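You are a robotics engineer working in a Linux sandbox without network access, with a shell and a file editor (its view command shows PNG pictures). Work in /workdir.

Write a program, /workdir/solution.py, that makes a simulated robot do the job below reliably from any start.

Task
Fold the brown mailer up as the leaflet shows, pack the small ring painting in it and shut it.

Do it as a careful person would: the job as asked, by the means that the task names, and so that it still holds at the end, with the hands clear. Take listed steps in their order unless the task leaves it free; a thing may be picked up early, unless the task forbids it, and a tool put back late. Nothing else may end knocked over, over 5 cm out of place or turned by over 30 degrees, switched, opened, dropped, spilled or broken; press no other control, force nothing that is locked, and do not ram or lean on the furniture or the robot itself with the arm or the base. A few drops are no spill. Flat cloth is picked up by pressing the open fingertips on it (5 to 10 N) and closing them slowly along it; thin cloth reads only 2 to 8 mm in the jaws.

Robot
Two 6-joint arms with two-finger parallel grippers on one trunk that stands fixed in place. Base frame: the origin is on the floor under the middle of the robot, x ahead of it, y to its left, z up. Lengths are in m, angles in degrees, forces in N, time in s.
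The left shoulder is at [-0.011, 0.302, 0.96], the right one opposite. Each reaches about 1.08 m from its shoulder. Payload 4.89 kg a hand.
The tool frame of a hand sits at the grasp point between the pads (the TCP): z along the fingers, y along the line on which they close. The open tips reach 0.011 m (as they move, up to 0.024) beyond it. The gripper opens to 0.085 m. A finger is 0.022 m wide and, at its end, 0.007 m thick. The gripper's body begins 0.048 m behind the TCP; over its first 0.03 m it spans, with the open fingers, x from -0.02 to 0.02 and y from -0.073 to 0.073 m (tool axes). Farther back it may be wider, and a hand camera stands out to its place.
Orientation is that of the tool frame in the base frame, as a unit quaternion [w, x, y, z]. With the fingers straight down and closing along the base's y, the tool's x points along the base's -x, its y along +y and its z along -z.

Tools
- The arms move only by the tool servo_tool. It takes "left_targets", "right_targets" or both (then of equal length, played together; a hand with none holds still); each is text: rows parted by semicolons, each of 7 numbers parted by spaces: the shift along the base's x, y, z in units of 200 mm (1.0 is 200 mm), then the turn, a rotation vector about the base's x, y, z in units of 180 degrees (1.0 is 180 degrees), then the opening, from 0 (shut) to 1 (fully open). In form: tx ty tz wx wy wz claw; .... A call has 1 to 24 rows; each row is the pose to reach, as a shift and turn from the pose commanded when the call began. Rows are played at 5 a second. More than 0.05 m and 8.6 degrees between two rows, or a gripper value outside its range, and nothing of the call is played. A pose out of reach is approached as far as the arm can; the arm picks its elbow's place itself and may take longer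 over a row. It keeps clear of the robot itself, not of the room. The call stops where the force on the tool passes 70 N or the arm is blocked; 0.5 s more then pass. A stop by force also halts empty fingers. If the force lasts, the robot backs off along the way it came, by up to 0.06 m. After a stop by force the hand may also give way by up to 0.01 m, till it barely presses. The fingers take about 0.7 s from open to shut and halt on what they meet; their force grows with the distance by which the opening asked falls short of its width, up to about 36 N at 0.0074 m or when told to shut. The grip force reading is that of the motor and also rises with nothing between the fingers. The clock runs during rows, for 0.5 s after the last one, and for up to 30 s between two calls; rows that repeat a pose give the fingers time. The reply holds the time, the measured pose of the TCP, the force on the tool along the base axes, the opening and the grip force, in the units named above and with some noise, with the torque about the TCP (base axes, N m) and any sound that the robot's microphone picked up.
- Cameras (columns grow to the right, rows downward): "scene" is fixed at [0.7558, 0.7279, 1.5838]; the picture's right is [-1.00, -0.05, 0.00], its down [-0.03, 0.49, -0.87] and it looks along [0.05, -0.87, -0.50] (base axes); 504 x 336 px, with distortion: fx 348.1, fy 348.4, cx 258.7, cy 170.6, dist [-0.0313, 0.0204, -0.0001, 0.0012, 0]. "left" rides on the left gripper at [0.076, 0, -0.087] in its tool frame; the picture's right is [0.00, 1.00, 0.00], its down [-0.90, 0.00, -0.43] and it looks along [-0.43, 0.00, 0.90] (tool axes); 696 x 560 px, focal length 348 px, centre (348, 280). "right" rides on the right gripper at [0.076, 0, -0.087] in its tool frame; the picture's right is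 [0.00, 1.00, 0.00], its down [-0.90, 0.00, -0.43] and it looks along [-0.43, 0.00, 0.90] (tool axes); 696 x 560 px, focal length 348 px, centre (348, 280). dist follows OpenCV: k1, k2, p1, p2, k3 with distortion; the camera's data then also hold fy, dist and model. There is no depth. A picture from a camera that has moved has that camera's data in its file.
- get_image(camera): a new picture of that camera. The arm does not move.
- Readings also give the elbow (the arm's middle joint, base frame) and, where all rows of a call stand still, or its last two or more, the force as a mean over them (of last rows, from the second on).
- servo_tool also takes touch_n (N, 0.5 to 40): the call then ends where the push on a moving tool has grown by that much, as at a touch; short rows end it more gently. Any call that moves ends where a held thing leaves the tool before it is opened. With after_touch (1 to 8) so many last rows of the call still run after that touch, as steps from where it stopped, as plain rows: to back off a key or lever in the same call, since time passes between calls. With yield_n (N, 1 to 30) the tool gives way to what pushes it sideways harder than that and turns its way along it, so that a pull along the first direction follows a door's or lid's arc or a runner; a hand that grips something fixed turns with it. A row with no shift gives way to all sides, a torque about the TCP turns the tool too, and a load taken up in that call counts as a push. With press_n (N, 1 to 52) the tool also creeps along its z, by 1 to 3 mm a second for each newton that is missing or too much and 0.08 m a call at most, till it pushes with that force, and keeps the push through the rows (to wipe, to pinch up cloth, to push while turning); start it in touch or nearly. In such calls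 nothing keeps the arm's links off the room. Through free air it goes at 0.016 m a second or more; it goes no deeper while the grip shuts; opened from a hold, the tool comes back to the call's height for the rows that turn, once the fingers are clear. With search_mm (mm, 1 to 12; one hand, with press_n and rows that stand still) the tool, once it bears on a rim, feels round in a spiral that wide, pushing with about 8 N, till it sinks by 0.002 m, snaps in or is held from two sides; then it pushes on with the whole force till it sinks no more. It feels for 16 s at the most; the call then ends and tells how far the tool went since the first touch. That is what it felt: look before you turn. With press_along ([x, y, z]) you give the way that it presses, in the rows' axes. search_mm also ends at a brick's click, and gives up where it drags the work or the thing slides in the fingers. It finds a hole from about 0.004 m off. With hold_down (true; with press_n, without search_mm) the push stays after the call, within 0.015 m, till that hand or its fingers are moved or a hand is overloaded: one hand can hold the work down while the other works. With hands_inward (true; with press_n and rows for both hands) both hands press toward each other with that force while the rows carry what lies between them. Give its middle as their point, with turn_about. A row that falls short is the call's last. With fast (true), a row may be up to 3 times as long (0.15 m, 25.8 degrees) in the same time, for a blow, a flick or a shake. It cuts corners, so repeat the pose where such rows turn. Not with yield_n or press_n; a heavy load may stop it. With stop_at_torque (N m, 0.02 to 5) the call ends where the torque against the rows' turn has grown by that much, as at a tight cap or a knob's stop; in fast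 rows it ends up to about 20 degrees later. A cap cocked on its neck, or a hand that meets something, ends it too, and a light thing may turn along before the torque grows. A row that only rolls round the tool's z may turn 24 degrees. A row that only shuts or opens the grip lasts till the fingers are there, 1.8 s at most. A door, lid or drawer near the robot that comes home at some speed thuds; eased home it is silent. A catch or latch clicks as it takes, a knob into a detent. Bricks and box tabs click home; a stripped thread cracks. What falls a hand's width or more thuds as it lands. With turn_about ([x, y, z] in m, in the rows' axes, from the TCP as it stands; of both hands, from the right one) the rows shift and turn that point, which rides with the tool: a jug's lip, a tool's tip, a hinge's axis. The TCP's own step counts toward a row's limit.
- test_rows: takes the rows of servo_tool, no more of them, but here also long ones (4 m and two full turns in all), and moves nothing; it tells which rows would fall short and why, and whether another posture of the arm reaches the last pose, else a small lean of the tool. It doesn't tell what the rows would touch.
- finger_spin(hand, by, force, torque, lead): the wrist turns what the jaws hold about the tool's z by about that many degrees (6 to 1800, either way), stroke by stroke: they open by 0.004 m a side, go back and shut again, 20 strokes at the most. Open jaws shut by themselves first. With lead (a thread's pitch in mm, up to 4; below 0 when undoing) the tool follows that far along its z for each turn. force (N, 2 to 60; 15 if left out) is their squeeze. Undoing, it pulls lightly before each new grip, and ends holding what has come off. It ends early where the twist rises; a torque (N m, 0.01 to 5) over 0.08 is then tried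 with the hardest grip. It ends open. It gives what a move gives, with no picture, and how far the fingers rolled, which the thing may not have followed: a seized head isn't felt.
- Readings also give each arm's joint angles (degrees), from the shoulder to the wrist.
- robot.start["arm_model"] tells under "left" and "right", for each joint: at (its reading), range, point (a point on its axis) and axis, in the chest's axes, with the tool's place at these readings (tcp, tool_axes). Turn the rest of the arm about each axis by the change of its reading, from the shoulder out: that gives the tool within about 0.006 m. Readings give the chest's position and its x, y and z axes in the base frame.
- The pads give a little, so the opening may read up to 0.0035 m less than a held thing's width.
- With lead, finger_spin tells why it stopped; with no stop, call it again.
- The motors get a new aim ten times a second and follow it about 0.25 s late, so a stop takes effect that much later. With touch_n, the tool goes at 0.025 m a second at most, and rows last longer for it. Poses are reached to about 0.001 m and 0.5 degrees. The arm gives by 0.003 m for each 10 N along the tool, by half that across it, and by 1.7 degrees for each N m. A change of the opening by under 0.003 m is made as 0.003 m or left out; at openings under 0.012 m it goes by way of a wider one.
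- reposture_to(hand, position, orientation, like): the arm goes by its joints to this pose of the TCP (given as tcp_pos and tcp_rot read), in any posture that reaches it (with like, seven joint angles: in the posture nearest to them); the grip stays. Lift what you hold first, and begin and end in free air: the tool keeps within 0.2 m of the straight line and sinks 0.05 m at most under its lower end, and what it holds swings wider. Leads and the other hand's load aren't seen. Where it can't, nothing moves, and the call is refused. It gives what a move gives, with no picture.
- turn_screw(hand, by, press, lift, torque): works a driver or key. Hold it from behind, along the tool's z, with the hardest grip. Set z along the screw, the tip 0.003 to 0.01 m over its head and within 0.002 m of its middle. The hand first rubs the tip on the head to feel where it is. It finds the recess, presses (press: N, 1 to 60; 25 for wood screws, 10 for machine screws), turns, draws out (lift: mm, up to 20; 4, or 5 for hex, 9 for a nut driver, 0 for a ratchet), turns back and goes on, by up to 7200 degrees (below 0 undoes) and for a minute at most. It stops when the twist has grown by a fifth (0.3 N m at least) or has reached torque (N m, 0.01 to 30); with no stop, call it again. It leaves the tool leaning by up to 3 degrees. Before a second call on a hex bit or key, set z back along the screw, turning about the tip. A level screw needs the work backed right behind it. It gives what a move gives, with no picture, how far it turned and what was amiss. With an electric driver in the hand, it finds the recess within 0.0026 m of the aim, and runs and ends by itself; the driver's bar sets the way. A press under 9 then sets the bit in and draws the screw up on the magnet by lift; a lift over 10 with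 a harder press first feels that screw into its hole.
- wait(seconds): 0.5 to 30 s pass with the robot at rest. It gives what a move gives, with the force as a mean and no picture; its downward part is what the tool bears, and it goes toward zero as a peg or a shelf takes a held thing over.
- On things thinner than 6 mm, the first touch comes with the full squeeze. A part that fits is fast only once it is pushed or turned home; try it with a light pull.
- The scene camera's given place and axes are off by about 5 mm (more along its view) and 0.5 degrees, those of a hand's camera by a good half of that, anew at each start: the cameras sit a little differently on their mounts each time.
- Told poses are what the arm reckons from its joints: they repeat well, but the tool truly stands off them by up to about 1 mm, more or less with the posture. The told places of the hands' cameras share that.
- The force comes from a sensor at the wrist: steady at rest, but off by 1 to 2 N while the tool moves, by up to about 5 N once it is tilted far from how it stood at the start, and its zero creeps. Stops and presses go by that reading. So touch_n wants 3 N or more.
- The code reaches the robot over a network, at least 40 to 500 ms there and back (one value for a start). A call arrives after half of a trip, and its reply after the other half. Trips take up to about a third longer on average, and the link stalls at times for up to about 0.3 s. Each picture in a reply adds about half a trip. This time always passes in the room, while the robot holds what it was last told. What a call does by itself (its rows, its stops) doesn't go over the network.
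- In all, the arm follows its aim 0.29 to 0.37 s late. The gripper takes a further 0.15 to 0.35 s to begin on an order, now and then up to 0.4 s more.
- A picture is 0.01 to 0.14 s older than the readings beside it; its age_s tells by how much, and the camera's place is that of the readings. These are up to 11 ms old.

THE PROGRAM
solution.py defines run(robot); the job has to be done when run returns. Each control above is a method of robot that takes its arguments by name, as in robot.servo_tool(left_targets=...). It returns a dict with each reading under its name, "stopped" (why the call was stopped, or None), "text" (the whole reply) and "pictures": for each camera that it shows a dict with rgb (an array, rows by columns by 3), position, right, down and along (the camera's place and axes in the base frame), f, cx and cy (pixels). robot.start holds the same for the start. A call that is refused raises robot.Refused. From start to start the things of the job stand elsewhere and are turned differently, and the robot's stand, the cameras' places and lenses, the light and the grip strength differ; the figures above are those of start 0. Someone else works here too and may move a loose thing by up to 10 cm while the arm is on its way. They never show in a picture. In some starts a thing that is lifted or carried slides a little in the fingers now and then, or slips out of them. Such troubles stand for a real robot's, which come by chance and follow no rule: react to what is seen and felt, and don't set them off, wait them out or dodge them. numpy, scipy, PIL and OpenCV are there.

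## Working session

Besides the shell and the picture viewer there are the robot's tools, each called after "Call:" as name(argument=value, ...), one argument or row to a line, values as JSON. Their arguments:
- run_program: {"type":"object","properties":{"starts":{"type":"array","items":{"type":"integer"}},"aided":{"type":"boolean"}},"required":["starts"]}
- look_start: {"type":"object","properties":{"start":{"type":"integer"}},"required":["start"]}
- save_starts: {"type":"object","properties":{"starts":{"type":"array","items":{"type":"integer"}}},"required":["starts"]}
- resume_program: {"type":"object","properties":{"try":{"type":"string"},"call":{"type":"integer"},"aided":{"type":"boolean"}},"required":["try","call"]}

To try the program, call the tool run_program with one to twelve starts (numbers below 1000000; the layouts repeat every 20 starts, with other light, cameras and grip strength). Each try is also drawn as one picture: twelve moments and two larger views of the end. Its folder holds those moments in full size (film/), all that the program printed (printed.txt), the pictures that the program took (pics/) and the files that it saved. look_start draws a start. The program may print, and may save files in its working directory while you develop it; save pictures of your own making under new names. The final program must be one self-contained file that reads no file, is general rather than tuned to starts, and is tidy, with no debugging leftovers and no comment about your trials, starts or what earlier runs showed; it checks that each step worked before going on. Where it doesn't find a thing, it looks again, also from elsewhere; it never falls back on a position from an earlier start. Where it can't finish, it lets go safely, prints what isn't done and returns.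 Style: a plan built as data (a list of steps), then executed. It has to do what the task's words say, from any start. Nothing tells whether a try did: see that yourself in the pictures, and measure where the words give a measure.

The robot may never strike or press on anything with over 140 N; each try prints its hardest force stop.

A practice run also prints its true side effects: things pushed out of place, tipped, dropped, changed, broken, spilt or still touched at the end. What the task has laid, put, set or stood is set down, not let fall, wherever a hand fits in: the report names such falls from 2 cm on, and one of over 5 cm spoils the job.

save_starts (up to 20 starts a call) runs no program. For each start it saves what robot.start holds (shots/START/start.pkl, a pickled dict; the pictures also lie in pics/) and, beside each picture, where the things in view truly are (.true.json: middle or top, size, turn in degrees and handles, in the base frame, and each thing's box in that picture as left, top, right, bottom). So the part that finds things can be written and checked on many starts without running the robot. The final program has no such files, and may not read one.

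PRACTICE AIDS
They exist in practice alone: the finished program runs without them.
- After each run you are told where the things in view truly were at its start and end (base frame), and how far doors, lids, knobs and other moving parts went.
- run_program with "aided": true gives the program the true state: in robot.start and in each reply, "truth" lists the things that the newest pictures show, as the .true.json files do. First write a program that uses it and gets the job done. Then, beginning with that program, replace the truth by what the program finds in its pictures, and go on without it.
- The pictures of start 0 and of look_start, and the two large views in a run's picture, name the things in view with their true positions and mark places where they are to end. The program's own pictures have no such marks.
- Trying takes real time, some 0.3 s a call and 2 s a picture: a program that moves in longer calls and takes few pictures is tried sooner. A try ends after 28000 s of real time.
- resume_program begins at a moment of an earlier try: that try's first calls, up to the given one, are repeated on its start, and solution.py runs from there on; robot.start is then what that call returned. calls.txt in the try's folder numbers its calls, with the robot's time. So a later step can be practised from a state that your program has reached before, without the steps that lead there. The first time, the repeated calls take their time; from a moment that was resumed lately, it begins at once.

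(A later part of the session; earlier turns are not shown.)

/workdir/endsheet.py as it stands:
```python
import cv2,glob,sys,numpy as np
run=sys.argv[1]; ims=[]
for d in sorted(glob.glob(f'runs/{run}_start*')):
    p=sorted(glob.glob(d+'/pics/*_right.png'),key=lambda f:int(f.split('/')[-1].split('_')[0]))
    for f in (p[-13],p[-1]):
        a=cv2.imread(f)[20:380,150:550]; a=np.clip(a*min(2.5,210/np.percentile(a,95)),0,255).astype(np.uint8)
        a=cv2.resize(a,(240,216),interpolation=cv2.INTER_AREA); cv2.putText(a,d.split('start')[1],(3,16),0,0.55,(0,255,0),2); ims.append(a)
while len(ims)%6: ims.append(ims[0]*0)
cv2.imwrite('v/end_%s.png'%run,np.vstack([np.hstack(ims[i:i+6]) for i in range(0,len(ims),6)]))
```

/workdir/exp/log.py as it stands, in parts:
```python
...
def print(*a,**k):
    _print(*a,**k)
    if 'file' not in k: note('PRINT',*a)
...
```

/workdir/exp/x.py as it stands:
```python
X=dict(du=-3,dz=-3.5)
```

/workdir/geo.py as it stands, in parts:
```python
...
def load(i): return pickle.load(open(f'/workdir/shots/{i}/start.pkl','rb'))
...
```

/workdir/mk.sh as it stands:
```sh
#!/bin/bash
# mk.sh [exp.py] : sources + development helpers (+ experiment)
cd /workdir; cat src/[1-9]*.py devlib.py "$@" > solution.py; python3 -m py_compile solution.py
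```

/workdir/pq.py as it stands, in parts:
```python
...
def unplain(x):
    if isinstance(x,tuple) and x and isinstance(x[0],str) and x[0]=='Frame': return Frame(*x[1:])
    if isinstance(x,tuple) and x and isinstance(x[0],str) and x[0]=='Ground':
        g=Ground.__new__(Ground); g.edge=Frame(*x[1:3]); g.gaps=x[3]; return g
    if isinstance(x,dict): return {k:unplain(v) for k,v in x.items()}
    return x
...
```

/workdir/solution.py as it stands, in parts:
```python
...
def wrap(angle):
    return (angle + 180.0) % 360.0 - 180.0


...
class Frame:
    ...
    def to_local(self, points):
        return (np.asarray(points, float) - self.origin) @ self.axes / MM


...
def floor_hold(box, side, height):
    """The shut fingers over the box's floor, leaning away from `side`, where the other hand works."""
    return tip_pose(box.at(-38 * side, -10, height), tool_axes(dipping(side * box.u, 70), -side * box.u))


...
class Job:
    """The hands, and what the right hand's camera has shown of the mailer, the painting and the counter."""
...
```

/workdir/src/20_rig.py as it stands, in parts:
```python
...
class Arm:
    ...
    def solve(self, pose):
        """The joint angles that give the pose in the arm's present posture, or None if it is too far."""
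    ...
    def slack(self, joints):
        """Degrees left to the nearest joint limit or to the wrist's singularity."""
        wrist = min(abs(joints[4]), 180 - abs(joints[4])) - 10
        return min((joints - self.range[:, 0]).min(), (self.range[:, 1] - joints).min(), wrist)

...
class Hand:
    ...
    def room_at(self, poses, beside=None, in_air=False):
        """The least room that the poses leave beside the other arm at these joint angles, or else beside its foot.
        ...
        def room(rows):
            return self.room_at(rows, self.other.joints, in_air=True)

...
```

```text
truly, parts that move: brown mailer right inner wall turns from 90 (shut) to 0 (open) degrees: 0 at the start, -1 to 108.4 on the way, 85.8 at the end; brown mailer right front ear turns from 90 (shut) to 0 (open) degrees: -0 at the start, -6.6 to 142.3 on the way, 89.5 at the end; brown mailer right wall top turns from 90 (shut) to 0 (open) degrees: -0 at the start, -1.4 to 99.5 on the way, 93.5 at the end; brown mailer right outer wall turns from 90 (shut) to 0 (open) degrees: -0 at the start, -4.1 to 90.5 on the way, 89.5 at the end; brown mailer right back ear turns from 90 (shut) to 0 (open) degrees: -0 at the start, -6.8 to 140.9 on the way, 89.6 at the end; brown mailer front wall turns from 90 (shut) to 0 (open) degrees: -0 at the start, -0 to 140.6 on the way, 89.1 at the end; brown mailer back wall turns from 90 (shut) to 0 (open) degrees: -0.1 at the start, -0.5 to 140.7 on the way, 91.4 at the end; brown mailer right lid wing turns from 90 (shut) to 0 (open) degrees: 0 at the start, 0 to 141.6 on the way, 88.8 at the end
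The mailer is folded, packed and shut.

start 618: the program ran to its end; ended at 784 s after 311 calls; force stops 0; side effects: none; picture: runs/139_start618/film.png
truly, at the start (base frame, m): brown mailer middle [0.693, -0.32, 0.913], turned -170.0 degrees; small ring painting middle [0.918, -0.092, 0.967], turned 31.0 degrees; brown mailer inside top [0.694, -0.323, 0.914], turned -170.0 degrees; brown mailer right lid wing middle [0.624, -0.511, 0.913], turned to 0.0 degrees (shut 90.0, open 0.0); brown mailer right back ear middle [0.593, -0.425, 0.913], turned to -0.0 degrees (shut 90.0, open 0.0); brown mailer right inner wall middle [0.516, -0.351, 0.913], turned to 0.0 degrees (shut 90.0, open 0.0); brown mailer right wall top middle [0.545, -0.346, 0.913], turned to -0.0 degrees (shut 90.0, open 0.0); brown mailer right outer wall middle [0.575, -0.34, 0.913], turned to -0.0 degrees (shut 90.0, open 0.0); brown mailer lid middle [0.723, -0.491, 0.913], turned to 0.0 degrees (shut 90.0, open 0.0); brown mailer back wall middle [0.708, -0.406, 0.913], turned to -0.1 degrees (shut 90.0, open 0.0); brown mailer tuck flap middle [0.738, -0.573, 0.912], turned to 0.0 degrees (shut 90.0, open 0.0); brown mailer right front ear middle [0.562, -0.255, 0.913], turned to -0.0 degrees (shut 90.0, open 0.0); grey wiping cloth middle [0.412, -0.763, 0.912], its own corners [[0.206, -0.78, 0.912], [0.42, -0.963, 0.912], [0.608, -0.75, 0.912], [0.394, -0.567, 0.912]], 100% lying open; brown mailer left lid wing middle [0.823, -0.475, 0.913], turned to 0.0 degrees (shut 90.0, open 0.0); brown mailer front wall middle [0.678, -0.233, 0.913], turned to -0.0 degrees (shut 90.0, open 0.0); brown mailer left back ear middle [0.823, -0.384, 0.913], turned to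 -0.0 degrees (shut 90.0, open 0.0)
truly, at the end (base frame, m): brown mailer middle [0.582, -0.329, 0.912], turned -75.0 degrees; small ring painting middle [0.591, -0.327, 0.922], turned 104.0 degrees; brown mailer inside top [0.586, -0.328, 0.914], turned -75.0 degrees; brown mailer left wall top middle [0.558, -0.242, 0.965], turned to 92.6 degrees (shut 90.0, open 0.0); brown mailer left outer wall middle [0.557, -0.239, 0.939], turned to 89.5 degrees (shut 90.0, open 0.0); brown mailer left lid wing middle [0.559, -0.25, 0.944], turned to 88.8 degrees (shut 90.0, open 0.0); brown mailer left inner wall middle [0.559, -0.246, 0.939], turned to 86.6 degrees (shut 90.0, open 0.0); brown mailer front wall middle [0.522, -0.346, 0.939], turned to 89.2 degrees (shut 90.0, open 0.0); brown mailer lid middle [0.583, -0.329, 0.963], turned to 90.9 degrees (shut 90.0, open 0.0); brown mailer back wall middle [0.641, -0.313, 0.939], turned to 91.2 degrees (shut 90.0, open 0.0); brown mailer right wall top middle [0.606, -0.416, 0.965], turned to 91.8 degrees (shut 90.0, open 0.0); brown mailer right front ear middle [0.573, -0.425, 0.938], turned to 89.5 degrees (shut 90.0, open 0.0); brown mailer right inner wall middle [0.605, -0.413, 0.939], turned to 87.5 degrees (shut 90.0, open 0.0); brown mailer right outer wall middle [0.607, -0.42, 0.939], turned to 89.5 degrees (shut 90.0, open 0.0); brown mailer right back ear middle [0.639, -0.407, 0.937], turned to 89.5 degrees (shut 90.0, open 0.0); picture holder middle [0.918, -0.092, 0.928], turned 31.0 degrees
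truly, parts that move: brown mailer right lid wing turns from 90 (shut) to 0 (open) degrees: 0 at the start, 0 to 140.3 on the way, 88.8 at the end; brown mailer right back ear turns from 90 (shut) to 0 (open) degrees: -0 at the start, -6.8 to 141.3 on the way, 89.5 at the end; brown mailer right inner wall turns from 90 (shut) to 0 (open) degrees: 0 at the start, -0.7 to 108.9 on the way, 87.5 at the end; brown mailer right wall top turns from 90 (shut) to 0 (open) degrees: -0 at the start, -1 to 99.4 on the way, 91.8 at the end; brown mailer right outer wall turns from 90 (shut) to 0 (open) degrees: -0 at the start, -3.8 to 90.4 on the way, 89.5 at the end; brown mailer lid turns from 90 (shut) to 0 (open) degrees: 0 at the start, -10.5 to 90.9 on the way, 90.9 at the end; brown mailer back wall turns from 90 (shut) to 0 (open) degrees: -0.1 at the start, -0.6 to 140.7 on the way, 91.2 at the end; brown mailer tuck flap turns from 90 (shut) to 0 (open) degrees: 0 at the start, -0.6 to 121.5 on the way, 88.6 at the end
The mailer is folded, packed and shut.

start 619: the program ran to its end; ended at 775 s after 329 calls; force stops 0; side effects: none; picture: runs/139_start619/film.png
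truly, at the start (base frame, m): brown mailer middle [0.69, -0.338, 0.913], turned -82.0 degrees; small ring painting middle [0.946, -0.097, 0.967], turned -18.0 degrees; brown mailer inside top [0.694, -0.338, 0.914], turned -82.0 degrees; brown mailer front wall middle [0.603, -0.35, 0.913], turned to -0.0 degrees (shut 90.0, open 0.0); brown mailer right front ear middle [0.62, -0.466, 0.913], turned to -0.0 degrees (shut 90.0, open 0.0); brown mailer left front ear middle [0.588, -0.234, 0.913], turned to -0.0 degrees (shut 90.0, open 0.0)
truly, at the end (base frame, m): brown mailer left wall top middle [0.553, -0.242, 0.965], turned to 92.7 degrees (shut 90.0, open 0.0); brown mailer left outer wall middle [0.552, -0.239, 0.939], turned to 89.5 degrees (shut 90.0, open 0.0); brown mailer left inner wall middle [0.554, -0.246, 0.939], turned to 86.5 degrees (shut 90.0, open 0.0); brown mailer left lid wing middle [0.554, -0.25, 0.944], turned to 88.8 degrees (shut 90.0, open 0.0); brown mailer lid middle [0.578, -0.329, 0.963], turned to 90.8 degrees (shut 90.0, open 0.0); brown mailer front wall middle [0.518, -0.346, 0.939], turned to 89.1 degrees (shut 90.0, open 0.0); brown mailer back wall middle [0.636, -0.313, 0.939], turned to 91.4 degrees (shut 90.0, open 0.0); brown mailer right wall top middle [0.602, -0.416, 0.965], turned to 93.0 degrees (shut 90.0, open 0.0); brown mailer right inner wall middle [0.601, -0.412, 0.939], turned to 86.2 degrees (shut 90.0, open 0.0); brown mailer right outer wall middle [0.603, -0.419, 0.939], turned to 89.5 degrees (shut 90.0, open 0.0); picture holder middle [0.946, -0.098, 0.928], turned -18.0 degrees
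truly, parts that move: brown mailer front wall turns from 90 (shut) to 0 (open) degrees: -0 at the start, -0.1 to 141.2 on the way, 89.1 at the end; brown mailer right front ear turns from 90 (shut) to 0 (open) degrees: -0 at the start, -7 to 142.1 on the way, 89.5 at the end; brown mailer left front ear turns from 90 (shut) to 0 (open) degrees: -0 at the start, -10.5 to 141.7 on the way, 89.5 at the end; brown mailer back wall turns from 90 (shut) to 0 (open) degrees: -0.1 at the start, -0.3 to 141.6 on the way, 91.4 at the end; brown mailer right outer wall turns from 90 (shut) to 0 (open) degrees: -0 at the start, -2.9 to 90.5 on the way, 89.5 at the end; brown mailer right back ear turns from 90 (shut) to 0 (open) degrees: -0 at the start, -8.2 to 142.3 on the way, 89.6 at the end; brown mailer right wall top turns from 90 (shut) to 0 (open) degrees: -0 at the start, -0.8 to 99.6 on the way, 93 at the end; brown mailer right inner wall turns from 90 (shut) to 0 (open) degrees: 0 at the start, -0.5 to 109.4 on the way, 86.2 at the end
The mailer is folded, packed and shut.

start 629: the program ran to its end; ended at 256 s after 130 calls; force stops 0; side effects: none; picture: runs/139_start629/film.png
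truly, at the start (base frame, m): brown mailer middle [0.745, -0.001, 0.913], turned -56.0 degrees; small ring painting middle [0.812, 0.344, 0.967], turned -177.0 degrees; brown mailer inside top [0.748, 0.001, 0.914], turned -56.0 degrees; brown mailer left front ear middle [0.608, 0.048, 0.913], turned to -0.0 degrees (shut 90.0, open 0.0); brown mailer front wall middle [0.672, -0.05, 0.913], turned to -0.0 degrees (shut 90.0, open 0.0); brown mailer left inner wall middle [0.646, 0.148, 0.913], turned to 0.0 degrees (shut 90.0, open 0.0); brown mailer left wall top middle [0.662, 0.123, 0.913], turned to -0.0 degrees (shut 90.0, open 0.0); brown mailer right front ear middle [0.738, -0.147, 0.913], turned to -0.0 degrees (shut 90.0, open 0.0); brown mailer left outer wall middle [0.678, 0.098, 0.913], turned to -0.0 degrees (shut 90.0, open 0.0); brown mailer left back ear middle [0.752, 0.144, 0.913], turned to -0.0 degrees (shut 90.0, open 0.0)
truly, at the end (base frame, m): brown mailer middle [0.646, 0.011, 0.912], turned 170.0 degrees; small ring painting middle [0.812, 0.344, 0.967], turned -177.0 degrees; brown mailer inside top [0.646, 0.007, 0.914], turned 170.0 degrees; brown mailer tuck flap middle [0.628, -0.093, 1.103], turned to 0.1 degrees (shut 90.0, open 0.0); brown mailer right lid wing middle [0.531, -0.057, 1.024], turned to 1.2 degrees (shut 90.0, open 0.0); brown mailer lid middle [0.631, -0.075, 1.023], turned to -0.0 degrees (shut 90.0, open 0.0); brown mailer right back ear middle [0.52, -0.034, 0.937], turned to 1.2 degrees (shut 90.0, open 0.0); brown mailer left lid wing middle [0.731, -0.092, 1.024], turned to 0.6 degrees (shut 90.0, open 0.0); brown mailer back wall middle [0.635, -0.056, 0.938], turned to 77.1 degrees (shut 90.0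, open 0.0); brown mailer right wall top middle [0.499, 0.037, 0.911], turned to -1.5 degrees (shut 90.0, open 0.0); brown mailer right outer wall middle [0.528, 0.032, 0.912], turned to -1.6 degrees (shut 90.0, open 0.0); brown mailer right inner wall middle [0.47, 0.042, 0.909], turned to -1.1 degrees (shut 90.0, open 0.0); brown mailer right front ear middle [0.542, 0.096, 0.937], turned to -1.2 degrees (shut 90.0, open 0.0); brown mailer front wall middle [0.658, 0.076, 0.938], turned to 80.9 degrees (shut 90.0, open 0.0); brown mailer left back ear middle [0.75, -0.076, 0.937], turned to -0.9 degrees (shut 90.0, open 0.0)
truly, parts that move: brown mailer left front ear turns from 90 (shut) to 0 (open) degrees: -0 at the start, -11.4 to 0.6 on the way, -0.9 at the end; brown mailer front wall turns from 90 (shut) to 0 (open) degrees: -0 at the start, -0 to 141.6 on the way, 80.9 at the end; brown mailer left inner wall turns from 90 (shut) to 0 (open) degrees: 0 at the start, 0 to 0 on the way, -0 at the end; brown mailer left wall top turns from 90 (shut) to 0 (open) degrees: -0 at the start, -0 to 0.5 on the way, 0.5 at the end; brown mailer right front ear turns from 90 (shut) to 0 (open) degrees: -0 at the start, -9.2 to 13.7 on the way, -1.2 at the end; brown mailer left outer wall turns from 90 (shut) to 0 (open) degrees: -0 at the start, -2.1 to 0.7 on the way, 0 at the end; brown mailer left back ear turns from 90 (shut) to 0 (open) degrees: -0 at the start, -9.2 to 0.8 on the way, -0.9 at the end; brown mailer right outer wall turns from 90 (shut) to 0 (open) degrees: -0 at the start, -9.3 to 1 on the way, -1.6 at the end
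fold the first two ears in: the right arm finds no way to where it is needed
fold the first two ears in: the right arm finds no way to where it is needed
fold the first two ears in: the right arm finds no way to where it is needed
fold the first two ears in: the right arm finds no way to where it is needed
fold the first two ears in: the right arm finds no way to where it is needed
Not done: fold the first two ears in; fold the other two ears in; roll the first side wall over and lock it; roll the other side wall over and lock it; stand the painting in the box; lay the painting flat; fold one wing of the lid in; fold the other wing in; fold the flap; shut the lid
```

```bash
cd /workdir && cp solution.py bak/solution_139.py && python3 endsheet.py 139; sed -n 300,380p src/20_rig.py; sed -n 34,43p src/80_skills.py; sed -n 88,98p src/70_moving.py
```

```text
        self.move(moved(self.pose, UP * height * MM), settle=1)
        self.pose = self.measured(self.pose[2])

    def room_at(self, poses, beside=None, in_air=False):
        """The least room that the poses leave beside the other arm at these joint angles, or else beside its foot.

        In the air the fingers and their load count too, and so do the things on the counter.
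        """
        room, last = np.inf, None
        other = self.other.foot if beside is None else self.other.arm.body(beside)
        for pose in poses:
            joints = self.arm.solve(pose)
            if joints is None or (last is not None and np.abs(joints - last).max() > 150):
                return -np.inf
            if any(np.abs(pose[0] - place).max() < 0.015 and np.abs(pose[1] - axes).max() < 0.15
                   for place, axes, _ in self.barred):
                return -np.inf
            centres, radii, last = self.arm.body(joints), BODY_RADII, joints
            gap = min(gap_between(centres, radii, other, radii[:len(other)]) - ARM_GAP,
                      gap_between(centres[GRIPPER:CAMERA], radii[GRIPPER:CAMERA],
                                  centres[FOREARM:WRIST], radii[FOREARM:WRIST]) - OWN_GAP)
            if in_air:
                balls = np.vstack([finger_balls(pose[2]), self.load])
                centres = np.vstack([centres, pose[0] + MM * balls[:, :3] @ pose[1].T])
                radii = np.r_[radii, balls[:, 3]]
                gap = min(gap, self.room.gap_to_things(centres[FOREARM:], radii[FOREARM:]))
            gap = min(gap, self.room.gap_to_counter(centres[UPPER_ARM:], radii[UPPER_ARM:]),
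                      self.arm.gap_to_stand(centres[FOREARM:], radii[FOREARM:]))
            room = min(room, self.arm.slack(joints), gap / 2)
        return room

    def gap_to(self, points, poses):
        """The least distance (mm) between these points and the arm, up to the gripper's body, at poses in reach."""
        return min(gap_between(self.arm.body(self.arm.solve(pose)), BODY_RADII, points) for pose in poses)

    def swing(self, start, goal):
        """Rows along the straight line to `goal`, the wrist turning the way its joints allow."""
        first, last = self.arm.solve(start), self.arm.solve(goal)
        if first is None or last is None:
            return densify(start, [goal])
        count = int(np.abs(last - first).max() // 30) + 1
        return densify(start, [(start[0] + part * (goal[0] - start[0]),
                                self.arm.forward(first + part * (last - first))[1], goal[2])
                               for part in np.arange(1, count) / count] + [goal])

    def route(self, goal):
        """The shortest rows to `goal` through free air that leave ample room, or None if there are none."""
        def room(rows):
            return self.room_at(rows, self.other.joints, in_air=True)

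        if self.room_at([goal], self.other.joints) < 0:
            return None
        ways, enough = (CARRYING_DETOURS, AMPLE_ROOM / 2) if len(self.load) else (DETOURS, AMPLE_ROOM)
        detours = [MM * (up * UP - out * self.room.edge.v) for out, up in ways]
        ends = min(enough, room([self.pose]), room([goal])) - 1
        best, most = None, min(0, ends)
        for first, last in sorted(itertools.product(detours, detours), key=lambda pair: np.abs(pair).sum()):
            start, end = moved(self.pose, first), moved(goal, last)
            rows = densify(self.pose, [start] * int(first.any())) + self.swing(start, end)
            rows += densify(end, [goal] * int(last.any()))
            left = room(densify(self.pose, rows, shift=0.025))
            if left > most:
                best, most = rows, left
            if most >= ends and best:
                break
        return best

    def travel(self, goal, settle=0):
        """Go to `goal` through free air. If the way is barred, an idle arm and then an empty one go home first."""
        self.busy = True
        remedies = [(self.other, aside) for aside in MAKING_WAY if not self.other.busy]
        for hand, aside in [(None, 0)] + remedies + [(self, 0)] * (not len(self.load)):
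            if hand:
                hand.go_home(aside)
            rows = self.route(goal)
            why = self.play(rows + rows[-1:] * settle) if rows else OUT_OF_REACH
            if why is None:
                return
            if why != OUT_OF_REACH:
                raise Trouble(f"the {self.name} hand was stopped ({why})")
        raise Trouble(f"the {self.name} arm finds no way to where it is needed")
def hold_floor(job, side):
    box = job.box
    press_floor(job, lambda height: floor_hold(box, side, height), 20)


def leave_floor(job):
    job.right.rise(15)
    job.right.move(moved(job.right.pose, 0.13 * UP))


    """The right hand's shut fingers go to the card and press; `above` gives their pose for a height."""
    hand = job.right
    hand.travel(above(150), settle=1)
    job.confirm()
    hand.move(above(75))
    hand.approach(above(14))
    hand.touch(above(-6), 5)
    hand.press(force, hold=True)
    if hand.force[2] < force / 2 or abs(job.box.to_local(hand.tip)[2] - CARD) > 9:
        raise Trouble("the right hand did not come to bear on the card")
```

View /workdir/v/end_139.png

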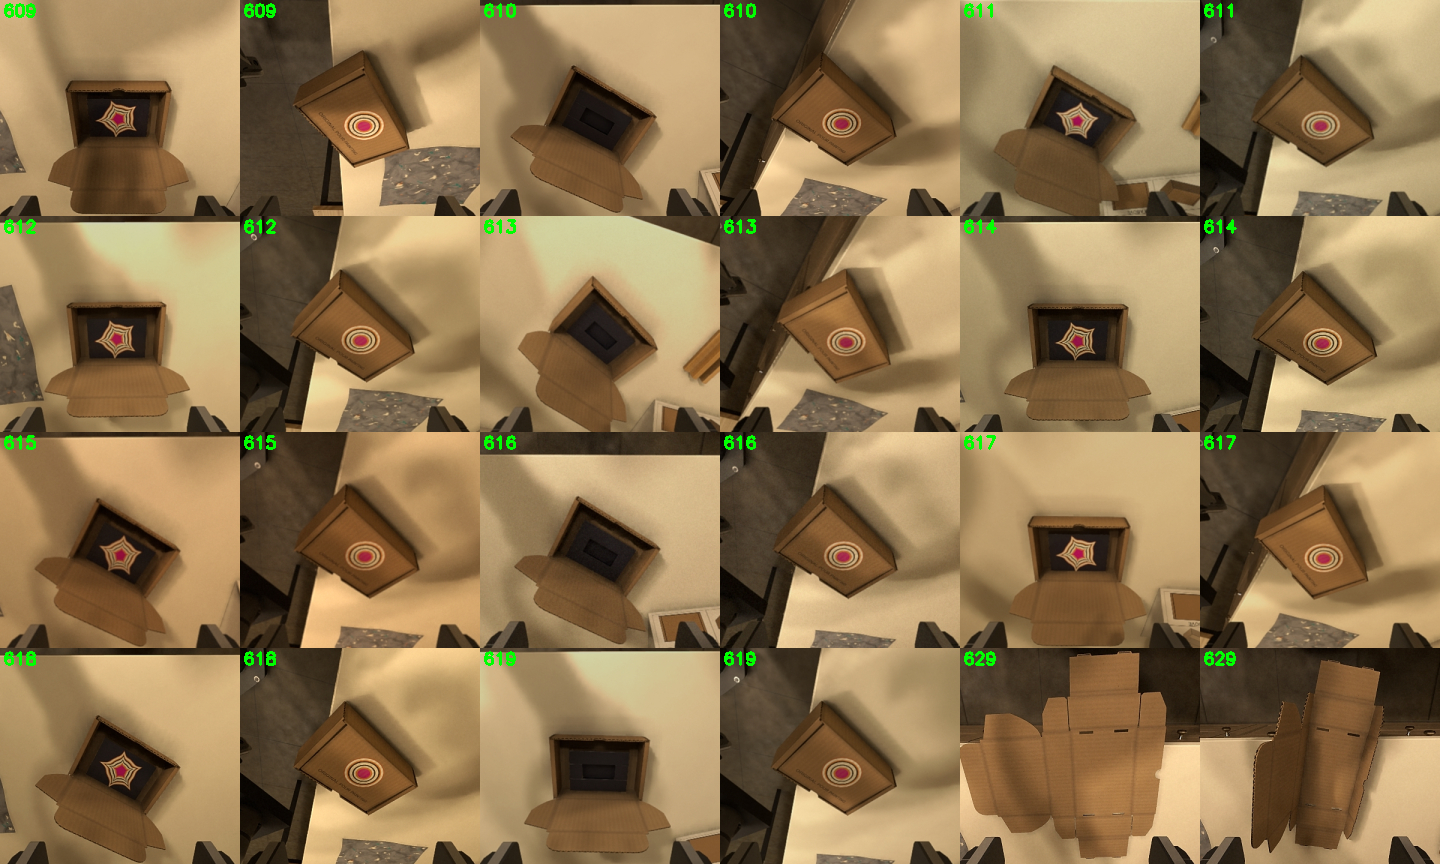

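```bash
cd /workdir && tail -52 runs/139_start629/calls.txt | awk '{printf "%s:%s:%s ", $1,$2,substr($4,1,3)}'; echo; echo "DEV.update(stop=5);TRIES=2" > exp/x.py; ./mk.sh exp/log.py exp/x.py; cat exp/log.py | cut -c1-260; sed -n 236,256p src/70_moving.py
```

```text
79:162.7:ser 80:164.4:ser 81:168.9:ser 82:171.2:ser 83:172.8:ser 84:174.3:ser 85:175.4:ser 86:175.5:get 87:181.3:ser 88:182.6:ser 89:182.7:get 90:185.7:ser 91:187.6:ser 92:188.5:ser 93:190.3:ser 94:191.4:ser 95:196.6:ser 96:197.8:ser 97:197.9:get 98:201.7:ser 99:203.6:ser 100:205.1:ser 101:206.4:ser 102:207.5:ser 103:209.3:ser 104:209.4:get 105:212.5:ser 106:215.2:ser 107:216.8:ser 108:218.0:ser 109:219.1:ser 110:221.0:ser 111:221.1:get 112:224.1:ser 113:227.1:ser 114:229.4:ser 115:231.5:ser 116:232.6:ser 117:234.5:ser 118:234.6:get 119:237.6:ser 120:240.3:ser 121:241.8:ser 122:243.1:ser 123:244.2:ser 124:246.1:ser 125:246.2:get 126:249.2:ser 127:251.9:ser 128:253.4:ser 129:254.7:ser 130:255.8:ser 

# ---- development: logging
ONLY[:]=[]
NAMES={'front':'front wall','back':'back wall','lid':'lid','flap':'tuck flap'}
for _s,_n in ((1,'right'),(-1,'left')):
    for _a,_b in (('front ear','front ear'),('back ear','back ear'),('outer','outer wall'),('top','wall top'),('inner','inner wall'),('wing','lid wing')): NAMES[_a,_s]=_n+' '+_b
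def truefolds(r):
    T=things(r); return {k:T['brown mailer '+n]['now'] for k,n in NAMES.items() if 'brown mailer '+n in T}
DEV=dict(step='',n=0,truth=None,calls=0)
def note(*a):
    with open('log.txt','a') as f: print(*a,file=f)
def keep_state(job):
    return dict(box=job.box,folds=dict(job.folds),painting=job.painting,locked=dict(job.locked),edge=job.room.edge,things=dict(job.room.things),ground=job.ground,stations=dict(job.stations),felt=job.height_felt)
def plain(x):
    if isinstance(x,Frame): return ('Frame',x.origin,x.yaw)
    if isinstance(x,Ground): return ('Ground',x.edge.origin,x.edge.yaw,x.gaps)
    if isinstance(x,dict): return {k:plain(v) for k,v in x.items()}
    return x
def unplain(x):
    if isinstance(x,tuple) and x and isinstance(x[0],str) and x[0]=='Frame': return Frame(*x[1:])
    if isinstance(x,tuple) and x and isinstance(x[0],str) and x[0]=='Ground':
        g=Ground.__new__(Ground); g.edge=Frame(*x[1:3]); g.gaps=x[3]; return g
    if isinstance(x,dict): return {k:unplain(v) for k,v in x.items()}
    return x
def _picture(job):
    import sys
    hand=job.right
    r=job.robot.get_image(camera=hand.name); pic=r['pictures'][hand.name]; DEV['truth']=r; DEV['calls']+=1
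    f=sys._getframe(1); tag=f.f_code.co_name; tag=f.f_back.f_code.co_name if tag=='view_of' else tag
    st=keep_state(job); st.pop('ground'); st.pop('things')
    e=dict(pic=dict(pic),truth=r.get('truth'),hand=hand.name,tag=tag,step=DEV['step'],mount=hand.mount.copy(),brown=job.right.brown,state=plain(st),t=max(h.reply['t'] for h in (job.left,job.right)),
           L={k:v for k,v in job.left.reply.items() if k.startswith('left_')},R={k:v for k,v in job.right.reply.items() if k.startswith('right_')})
    pickle.dump(e,open('p%03d.pkl'%DEV['n'],'wb')); 
    T=things(r) if r.get('truth') else {}
    note(' pic %d %s'%(DEV['n'],tag),angles(r) if T and tag=='look' and DEV.get('angles') else ''); DEV['n']+=1
    return View(pic,hand)
Job.picture=_picture
class Spy:
    def __init__(s,robot): s.robot=robot; s.start=robot.start; s.Refused=robot.Refused; s.get_image=robot.get_image; s.wait=robot.wait; s.test_rows=robot.test_rows; s.job=None
    def servo_tool(s,**kw):
        import sys
        r=s.robot.servo_tool(**kw); DEV['calls']+=1; n='left' if 'left_targets' in kw else 'right'; f=sys._getframe(1); names=[]
        while f and len(names)<5: names.append(f.f_code.co_name+(':%d'%f.f_lineno if len(names)>=1 else '')); f=f.f_back
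        names=[x for x in names if not x.startswith(('play','_carry','carry_out','run'))]
        h=getattr(s.job,n); old=h.reply; h.reply=r; b=s.job.box; F=h.force; t=h.tip; w=h.width; h.reply=old
        extra={k:v for k,v in r.items() if ('reach' in k or not k.startswith(('left','right','chest'))) and k not in('text','t','truth','pictures','stopped') and not k.startswith(('hardest','stops so'))}
        note('  %d t%.0f %s'%(DEV['calls'],r['t'],n[0]),'/'.join(x.split(':')[0] for x in names[:3][::-1]),b.to_local(t).round(1) if b else '','w%.1f'%w,(F@b.axes).round(1) if b else '',' '.join((k[:50]+':'+str(v)[:90*('reach' in k or 'heard' in k)]) for k,v i
        if any(p in x for p in DEV.get('peek',()) for x in names):
            T={}
            for c in DEV.get('cams',('right',)): T.update(things(s.robot.get_image(camera=c))); DEV['calls']+=1
            q={'truth':list(T.values())}; note('      ',angles(q).split('([')[0],'box %s %.1f tilt %s'%(b.to_local(truebox(q).origin)[:2].round(1),wrap(truebox(q).yaw-b.yaw),T['brown mailer'].get('tilt')) if 'brown mailer' in T else '',
                 (b.to_local(T['small ring painting']['centre']).round(0),T['small ring painting']['tilt']) if 'small ring painting' in T and 'painting' in DEV['step'][1] else '')
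        return r
_carry_out=carry_out
def carry_out(job,step):
    i=PLAN.index(step); DEV['step']=(i,step.name); note('STEP',i,step.name,'calls',DEV['calls'])
    pickle.dump(dict(state=plain(keep_state(job)),calls=DEV['calls'],n=DEV['n'],hands={h.name:dict(pose=h.pose,home=h.home,mount=h.mount,brown=h.brown) for h in (job.left,job.right)},
                     model={k:job.robot.start[k] for k in ('arm_model','chest position')}),open('step%02d.pkl'%i,'wb'))
    if i>=DEV.get('stop',99): return True
    return _carry_out(job,step)
_print=print
def print(*a,**k):
    _print(*a,**k)
    if 'file' not in k: note('PRINT',*a)
_Job_init=Job.__init__
def _init(job,robot):
    spy=Spy(robot); spy.job=job
    if 'resume' in DEV:
        S=pickle.load(open('/workdir/runs/%s/step%02d.pkl'%DEV['resume'],'rb')); r=robot.wait(seconds=0.5); spy.start={**r,**S['model']}
    _Job_init(job,spy)
    if 'resume' in DEV:
        s=unplain(S['state']); job.box,job.folds,job.painting,job.locked,job.room.edge,job.room.things,job.ground,job.stations,job.height_felt=[s[k] for k in ('box','folds','painting','locked','edge','things','ground','stations','felt')]
        for h in (job.left,job.right): h.__dict__.update({k:v for k,v in S['hands'][h.name].items() if k!='pose' or not DEV.get('later')}); h.home_joints=h.arm.solve(h.home)
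        if DEV.get('later'): q=unplain(pickle.load(open('/workdir/runs/%s/p%03d.pkl'%(DEV['resume'][0],DEV['later']),'rb'))['state']); job.stations=q['stations']; job.note_mailer(state_of(q['box'],q['folds'])); job.room.things.pop('painting')
        DEV['calls']=S['calls']+1; DEV['n']=S['n']
        global carry_out
        inner=carry_out; carry_out=lambda job,step: True if PLAN.index(step)<DEV['resume'][1] else inner(job,step)
Job.__init__=_init

def short(k): return k if isinstance(k,str) else {'front ear':'fe','back ear':'be'}.get(k[0],k[0])+'+-'[k[1]<0]
def _T():
    r=DEV['truth']; return things(r) if r and r.get('truth') else {}
_find_mailer=find_mailer
def find_mailer(view,evidence,last,hoped,locked,turns):
    st,share=_find_mailer(view,evidence,last,hoped,locked,turns); txt=''; tf={}
    if 'brown mailer' in _T():
        b=truebox(DEV['truth']); tf=truefolds(DEV['truth']); txt='err %s y%.1f'%(b.to_local(frame_of(st).origin).round(1),wrap(st['yaw']-b.yaw))
    note('  SEE %.0f%%'%(100*share),txt,'moved %s y%.0f'%(frame_of(last).to_local(frame_of(st).origin)[:2].round(0),wrap(st['yaw']-last['yaw'])),
         ' '.join('%s %.0f%s'%(short(k),a,'/%.0f'%tf[k] if k in tf else '') for k,a in st.items() if k in PANELS and k not in locked))
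    return st,share
_agreement=agreement
def agreement(*a):
    x=_agreement(*a); note('  AGREE %.0f%%'%(100*x)); return x
def _perr(st):
    p=_T().get('small ring painting')
    return None if st is None else 'lean %.0f heel %.0f'%(st['lean'],st['heel'])+(' err %s y%.1f tilt %s'%(Frame(p['centre'],p['yaw']).to_local(painting_pose(st)[0]).round(1),wrap(2*(st['yaw']-p['yaw']))/2,p['tilt']) if p else '')
_find_painting,_find_packed=find_painting,find_packed
def find_painting(*a):
    st,share=_find_painting(*a); note('  PAINT %.0f%%'%(100*share),_perr(st)); return st,share
def find_packed(*a):
    st=_find_packed(*a); note('  PACKED',_perr(st)); return st
    """What room is worth against other costs: the first few degrees count most."""
    return min(10 * room, 100 * room - 180)


def places(job, shifts, depths, turns):
    """Places for the mailer: shifted along the counter from where it is, at a depth from the edge, and turned."""
    here = job.edge.to_local(job.box.origin)[0]
    return [Frame(job.edge.at(here + shift, depth), job.edge.yaw + turn)
            for shift, depth, turn in itertools.product(shifts, depths, turns)]


def shift_to(job, place):
    return (place.origin - job.box.origin) @ job.edge.u / MM


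def folding_station(job, side=1):
    """Where the tray is folded: at the counter's edge, with this side toward the robot."""
    def turned(box, side):
        return Frame(box.origin, box.yaw + 90 - 90 * side)

    def merit(place):
```

Call:
run_program(
  starts=[629],
  aided=true,
)

```text
start 629: the program ran to its end; ended at 220 s after 109 calls; force stops 0; side effects: none; picture: runs/140_start629/film.png
truly, at the start (base frame, m): brown mailer middle [0.745, -0.001, 0.913], turned -56.0 degrees; small ring painting middle [0.812, 0.344, 0.967], turned -177.0 degrees; brown mailer inside top [0.748, 0.001, 0.914], turned -56.0 degrees; brown mailer left front ear middle [0.608, 0.048, 0.913], turned to -0.0 degrees (shut 90.0, open 0.0); brown mailer front wall middle [0.672, -0.05, 0.913], turned to -0.0 degrees (shut 90.0, open 0.0); brown mailer left inner wall middle [0.646, 0.148, 0.913], turned to 0.0 degrees (shut 90.0, open 0.0); brown mailer left wall top middle [0.662, 0.123, 0.913], turned to -0.0 degrees (shut 90.0, open 0.0); brown mailer right front ear middle [0.738, -0.147, 0.913], turned to -0.0 degrees (shut 90.0, open 0.0); brown mailer left outer wall middle [0.678, 0.098, 0.913], turned to -0.0 degrees (shut 90.0, open 0.0); brown mailer left back ear middle [0.752, 0.144, 0.913], turned to -0.0 degrees (shut 90.0, open 0.0)
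truly, at the end (base frame, m): brown mailer middle [0.648, 0.013, 0.913], turned 171.0 degrees; small ring painting middle [0.812, 0.344, 0.967], turned -177.0 degrees; brown mailer inside top [0.647, 0.009, 0.914], turned 171.0 degrees; brown mailer tuck flap middle [0.633, -0.086, 1.104], turned to 0.0 degrees (shut 90.0, open 0.0); brown mailer right lid wing middle [0.535, -0.055, 1.025], turned to 1.2 degrees (shut 90.0, open 0.0); brown mailer lid middle [0.635, -0.07, 1.023], turned to 0.0 degrees (shut 90.0, open 0.0); brown mailer right back ear middle [0.522, -0.035, 0.937], turned to 1.5 degrees (shut 90.0, open 0.0); brown mailer left lid wing middle [0.736, -0.086, 1.025], turned to 0.5 degrees (shut 90.0, open 0.0); brown mailer back wall middle [0.638, -0.053, 0.939], turned to 78.5 degrees (shut 90.0, open 0.0); brown mailer right wall top middle [0.5, 0.035, 0.911], turned to -1.2 degrees (shut 90.0, open 0.0); brown mailer right outer wall middle [0.529, 0.031, 0.912], turned to -1.7 degrees (shut 90.0, open 0.0); brown mailer right inner wall middle [0.471, 0.039, 0.909], turned to -0.9 degrees (shut 90.0, open 0.0); brown mailer right front ear middle [0.542, 0.096, 0.937], turned to -1.2 degrees (shut 90.0, open 0.0); brown mailer front wall middle [0.658, 0.078, 0.938], turned to 80.8 degrees (shut 90.0, open 0.0)
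truly, parts that move: brown mailer left front ear turns from 90 (shut) to 0 (open) degrees: -0 at the start, -11.1 to 0.5 on the way, -1 at the end; brown mailer front wall turns from 90 (shut) to 0 (open) degrees: -0 at the start, -0 to 141.5 on the way, 80.8 at the end; brown mailer left inner wall turns from 90 (shut) to 0 (open) degrees: 0 at the start, 0 to 0.4 on the way, 0.4 at the end; brown mailer left wall top turns from 90 (shut) to 0 (open) degrees: -0 at the start, -0 to 0.5 on the way, 0.5 at the end; brown mailer right front ear turns from 90 (shut) to 0 (open) degrees: -0 at the start, -8.8 to 13.7 on the way, -1.2 at the end; brown mailer left outer wall turns from 90 (shut) to 0 (open) degrees: -0 at the start, -2.2 to 0.7 on the way, -0 at the end; brown mailer left back ear turns from 90 (shut) to 0 (open) degrees: -0 at the start, -9.5 to 0.8 on the way, -1.1 at the end; brown mailer right outer wall turns from 90 (shut) to 0 (open) degrees: -0 at the start, -9.5 to 1.1 on the way, -1.7 at the end
fold the first two ears in: the right arm finds no way to where it is needed
fold the first two ears in: the right arm finds no way to where it is needed
Not done: fold the first two ears in; fold the other two ears in; roll the first side wall over and lock it; roll the other side wall over and lock it; stand the painting in the box; lay the painting flat; fold one wing of the lid in; fold the other wing in; fold the flap; shut the lid
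```

```bash
cd /workdir && sed -n '/STEP 4/,$p' runs/140_start629/log.txt | cut -c1-200 | head -24; grep -n "MAKING_WAY =\|^DETOURS\|AMPLE_ROOM =\|ARM_GAP\b.*=" src/20_rig.py; sed -n 44,58p src/80_skills.py; sed -n 222,235p src/70_moving.py; grep -n "def bring" -A32 src/70_moving.py; cat py
```

```text
STEP 4 fold the first two ears in calls 97
  98 t204 l travel/go_home/send [ 184.8 -219.6  300.7] w24.8 [0.5 0.6 0.2]  
  99 t206 l travel/go_home/send [ 221.3 -467.3  300.7] w24.8 [0.4 0.9 0.5]  
  100 t207 r travel/go_home/send [166.4 152.4 274.4] w85.2 [-1.6  0.8  0. ]  
PRINT fold the first two ears in: the right arm finds no way to where it is needed
  101 t208 r withdraw/grip/send [166.4 152.4 274.8] w85.2 [-1.   0.8 -0.2]  
  102 t210 r withdraw/send [166.8 152.3 355.3] w85.2 [-0.8  0.9 -0.9]  
  103 t211 r view_of/travel/send [ 56.   32.3 357.3] w85.2 [-0.8 -0.   0.5]  
 pic 22 look 
  SEE 82% err [-0.5 -0.6  0.3] y0.3 moved [-0. -0.] y-0 fe+ 80/-1 be+ 4/2 front 82/81 back 78/78
  105 t214 l travel/go_home/send [ 185.3 -218.6  300.6] w24.8 [0.6 0.2 0.5]  
  106 t216 l travel/go_home/send [ 222.5 -466.3  300.3] w24.8 [0.4 0.6 0.5]  
  107 t218 r travel/go_home/send [166.7 152.2 275. ] w85.2 [-1.7  0.8  0. ]  
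PRINT fold the first two ears in: the right arm finds no way to where it is needed
  108 t219 r withdraw/grip/send [166.9 152.1 275.5] w85.2 [-1.6  0.5  0. ]  
  109 t220 r <module>/withdraw/send [167.5 152.2 355.8] w85.2 [-0.5  1.1  0.3]  
PRINT Not done: fold the first two ears in; fold the other two ears in; roll the first side wall over and lock it; roll the other side wall over and lock it; stand the painting in the box; lay the pai
12:ARM_GAP = 35.0          # mm that the robot keeps between its arms
16:DETOURS = [(0, 0), (0, 70), (0, 150), (0, 240), (110, 0), (110, 130), (220, 60), (220, 240)]
18:MAKING_WAY = (0, 250)   # mm aside from its home that an idle hand goes, at first and if that is not enough
19:AMPLE_ROOM = 9.0        # room is counted in degrees to a joint's limit, or in half the mm to a thing
def fold_ears(job, side):
    """The right hand holds the floor down; the left one sweeps both ears of this side into the box."""
    hand, box = job.left, job.box
    outward = MM * side * box.u
    hold_floor(job, side)
    for end in (1, -1):
        start = ear_push(box, side, end, 0, gap=16)
        arc = [ear_push(box, side, end, angle) for angle in np.linspace(0, EAR_OVERFOLD, 14)]
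        hand.travel(moved(start, 60 * outward))
        hand.move(start, *arc)
        hand.dwell()
        hand.move(moved(arc[-1], 125 * outward))
    hand.move(moved(hand.pose, 50 * outward))
    leave_floor(job)

            stroke(job, goal, passed)
        job.look()


def room_for(tasks):
    """The least room that the tasks leave: each is a hand, its poses, and the pose of the other hand meanwhile."""
    room = AMPLE_ROOM + 6
    for hand, poses, other in tasks:
        beside = None if other is None else hand.other.arm.solve(other)
        room = min(room, hand.room_at(poses, beside))
    return room


def worth(room):
212:def bring(job, goal):
213-    """Slide the mailer about till it is seen at the goal."""
214-    passed = []
215-    while not alike(job, job.box, goal):
216-        if len(passed) == 10:
217-            raise Trouble("the mailer does not get to where it is needed")
218-        passed.append(job.box)
219-        if job.flat and job.edge.to_local(job.box.to_base(BLANK_MIDDLE))[1] > WORK_DEPTH + 30:
220-            drag_blank(job)
221-        else:
222-            stroke(job, goal, passed)
223-        job.look()
224-
225-
226-def room_for(tasks):
227-    """The least room that the tasks leave: each is a hand, its poses, and the pose of the other hand meanwhile."""
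228-    room = AMPLE_ROOM + 6
229-    for hand, poses, other in tasks:
230-        beside = None if other is None else hand.other.arm.solve(other)
231-        room = min(room, hand.room_at(poses, beside))
232-    return room
233-
234-
235-def worth(room):
236-    """What room is worth against other costs: the first few degrees count most."""
237-    return min(10 * room, 100 * room - 180)
238-
239-
240-def places(job, shifts, depths, turns):
241-    """Places for the mailer: shifted along the counter from where it is, at a depth from the edge, and turned."""
242-    here = job.edge.to_local(job.box.origin)[0]
243-    return [Frame(job.edge.at(here + shift, depth), job.edge.yaw + turn)
244-            for shift, depth, turn in itertools.product(shifts, depths, turns)]
#!/bin/bash
cd /workdir; PYTHONPATH=/workdir:$PYTHONPATH exec python3 "$@"
```

```bash
cd /workdir && cat > /tmp/a.py <<'E'
import sys
from solution import *
run=sys.argv[1]; k=int(sys.argv[2])
S=pickle.load(open('runs/%s/step%02d.pkl'%(run,k),'rb')); P=pickle.load(open('runs/%s/p%03d.pkl'%(run,S['n']-1),'rb'))
class W: pass
w=W(); w.start={**P['L'],**P['R'],**S['model'],'t':0}; w.Refused=Exception
job=Job.__new__(Job); import solution; solution._Job_init(job,w)
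s=unplain(S['state']); job.box,job.folds,job.painting,job.locked,job.room.edge,job.room.things,job.ground,job.stations,job.height_felt=[s[k] for k in ('box','folds','painting','locked','edge','things','ground','stations','felt')]
for h in (job.left,job.right): h.__dict__.update(S['hands'][h.name]); h.home_joints=h.arm.solve(h.home)
E
cat /tmp/a.py > /tmp/b.py; cat >> /tmp/b.py <<'E'
st=job.stations['folding']; e=job.edge
print('station',e.to_local(st.origin).round(),wrap(st.yaw-e.yaw),'box',e.to_local(job.box.origin).round(),wrap(job.box.yaw-e.yaw))
R=job.right
for b in (st,job.box):
  for h in (150,120,90,3):
    p=floor_hold(b,1,h); j=R.arm.solve(p); print(h, None if j is None else (j.round(), round(R.arm.slack(j),1)), round(R.room_at([p]),1), round(R.room_at([p],job.left.home_joints),1))
E
./py /tmp/b.py 140_start629 4; grep -n "def alike" -A10 src/70_moving.py; grep -n "def slack" -B1 -A10 src/20_rig.py
```

```text
station [410.  70.   0.] -99.99999999999999 box [407.  73.   0.] -98.4860696660499
150 (array([  21.,   60.,    5.,   48.,   80., -151.]), np.float64(3.4)) 3.4 3.4
120 (array([  21.,   54.,   22.,   58.,   80., -151.]), np.float64(19.6)) 19.6 19.6
90 (array([  21.,   52.,   30.,   64.,   80., -151.]), np.float64(24.4)) 24.4 24.4
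3 (array([  21.,   51.,   44.,   77.,   80., -151.]), np.float64(24.4)) 24.4 24.4
150 None -inf -inf
120 (array([  21.,   56.,   17.,   56.,   80., -152.]), np.float64(15.3)) 15.3 15.3
90 (array([  21.,   53.,   27.,   62.,   80., -152.]), np.float64(23.3)) 23.3 23.3
3 (array([  21.,   52.,   41.,   76.,   80., -152.]), np.float64(23.3)) 23.3 23.3
165:def alike(job, box, place):
166-    miss = job.edge.to_local(box.origin) - job.edge.to_local(place.origin)
167-    return abs(miss[0]) < 20 and abs(miss[1]) < 8 and abs(wrap(box.yaw - place.yaw)) < 4
168-
169-
170-def longest_grip(job, hand, grips, stand_off):
171-    """The poses of that grip which the hand can keep up longest."""
172-    best = (0, -np.inf, [])
173-    usable = [poses for poses in grips if poses[1:] and clear_of_card(job, poses[0])]
174-    for poses in sorted(usable, key=len, reverse=True):
175-        if len(poses) < best[0] or best[:2] >= (len(poses), AMPLE_ROOM):
144-
145:    def slack(self, joints):
146-        """Degrees left to the nearest joint limit or to the wrist's singularity."""
147-        wrist = min(abs(joints[4]), 180 - abs(joints[4])) - 10
148-        return min((joints - self.range[:, 0]).min(), (self.range[:, 1] - joints).min(), wrist)
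149-
150-    def body(self, joints):
151-        """Centres of the balls that cover the arm and its gripper; their radii are BODY_RADII."""
152-        tcp, tool, p, axes = self.forward(joints)
153-        elbow = p[2] + axes[2] * ((p[1] - p[2]) @ axes[2])
154-        knuckle, palm = p[5] - 0.12 * tool[:, 2], tcp - 0.1 * tool[:, 2]
155-        chain = np.array([p[0] - 0.15 * UP, p[0], p[1], elbow, p[2], p[3], p[4], knuckle, palm])
```

```bash
cd /workdir && sed -n 276,311p src/70_moving.py; cat fakeall.sh; wc -l fake*.py; tail -22 fake.py | cut -c1-220
```

```text
def turned_station(job):
    return folding_station(job, -1)


def packing_station(job):
    """Where the painting is put in: well back from the edge and from its holder, with the lid behind the box."""
    def merit(box):
        card = box.to_base(card_points(job.folds))
        packing = 2 * best_pick(job, picks, box).merit() if picks else 0
        packing += worth(max(push.room_beside(card) for push in pushes)) if pushes else 0
        apart = np.linalg.norm(box.origin - frame_of(job.painting).origin) / MM
        return packing - crowding(job, [box]) + job.edge.to_local(box.origin)[1] / 4 - abs(apart - 400) / 10

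    if "packing" not in job.stations:
        picks, pushes = painting_picks(job), needed_pushes(job)
        job.stations["packing"] = max(places(job, range(-180, 221, 40), (100, 140, 170, 200), (0, -30)), key=merit)
    return job.stations["packing"]


def closing_station(job):
    """Where the box is shut: there both hands reach its lid."""
    def merit(box):
        flap = [flap_pinch(box, 0, 0), flap_pinch(box, -18, 104)]
        tasks = [(job.right, flap, None), (job.left, [backed(tray_hold(box), 60), tray_hold(box)], None),
                 (job.right, lid_tuck(box)[::2], None)]
        for side in (1, -1):
            holder, hold = job.left if side > 0 else job.right, lid_hold(box, side)
            tasks += [(holder, [backed(hold, 80), hold], None),
                      (holder.other, [wing_push(box, side, 0, 50), wing_push(box, side, WING_OVERFOLD)], hold)]
        return (worth(room_for(tasks)) - crowding(job, [box]) - abs(wrap(box.yaw - job.edge.yaw - 60)) / 3
                + job.edge.to_local(box.origin)[1] - abs(shift_to(job, box)) / 50)

    if "closing" not in job.stations:
        job.stations["closing"] = max(places(job, range(-180, 211, 30), (WORK_DEPTH, 50), range(30, 91, 15)), key=merit)
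    return job.stations["closing"]
#!/bin/bash
cd /workdir; ./py fake.py 0 1 2 3 4 5 6 7 8 9 > /tmp/f1.txt 2>&1 & 
cd /workdir; ./py fake.py 10 11 12 13 14 15 16 17 18 19 > /tmp/f2.txt 2>&1; wait; cat /tmp/f1.txt /tmp/f2.txt | sed 's/calls [0-9]* pics [0-9]* //'
90 fake.py
    r=Fake(k); r.k=k; r.notes=[]; job=Job(r); survey_(job); t=time.time(); out=[]
    for i,step in enumerate(PLAN[1:upto],1):
        r.gap=r.slack=r.cg=r.tg=r.sg=r.og=r.og2=999; r.thick=0.003
        try:
            if step.station: bring(job,step.station(job))
            r.tg=999
            step.action(job,*step.arguments); job.look(step.folds)
        except Trouble as e:
            out.append('FAIL %d %s: %s'%(i,step.name,e)); break
        if r.gap<25 or r.slack<3 or r.cg<4: out.append('%d:arms %.0f slack %.0f counter %.0f'%(i,r.gap,r.slack,r.cg))
        if r.tg<(10 if i!=8 else 99): out.append('%d:THING %.0f'%(i,r.tg))
        if r.og<10 or r.og2<36: out.append('%d:OWN %.0f/%.0f'%(i,r.og,r.og2))
        if r.sg<16: out.append('%d:STAND %.0f'%(i,r.sg))
        if r.rg<17: out.append('%d:RIDE %.0f'%(i,r.rg))
        r.rg=999
        if step.action is stand_painting: r.notes.append('P%s'%r.pick)
        if step.action is lay_painting: job.note_painting(state_of(job.box,dict(lean=0,heel=0)))
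        if step.action is shut_lid: job.view_of(job.box.at(0, 0, WALL), job.box.yaw - job.edge.yaw + 135, 380, (42, 54)); out.append('cam %s'%job.box.to_local(job.right.pose[0]+job.right.pose[1]@CAMERA_PLACE).round())
    print(k,'t=%.0f calls %d pics %d cpu %.0f'%(r.t,r.calls,r.pics,time.time()-t),' '.join(r.notes),'|','; '.join(out),flush=True)
    return job
if __name__=='__main__':
    for k in map(int,sys.argv[1:]): fake(k)
```

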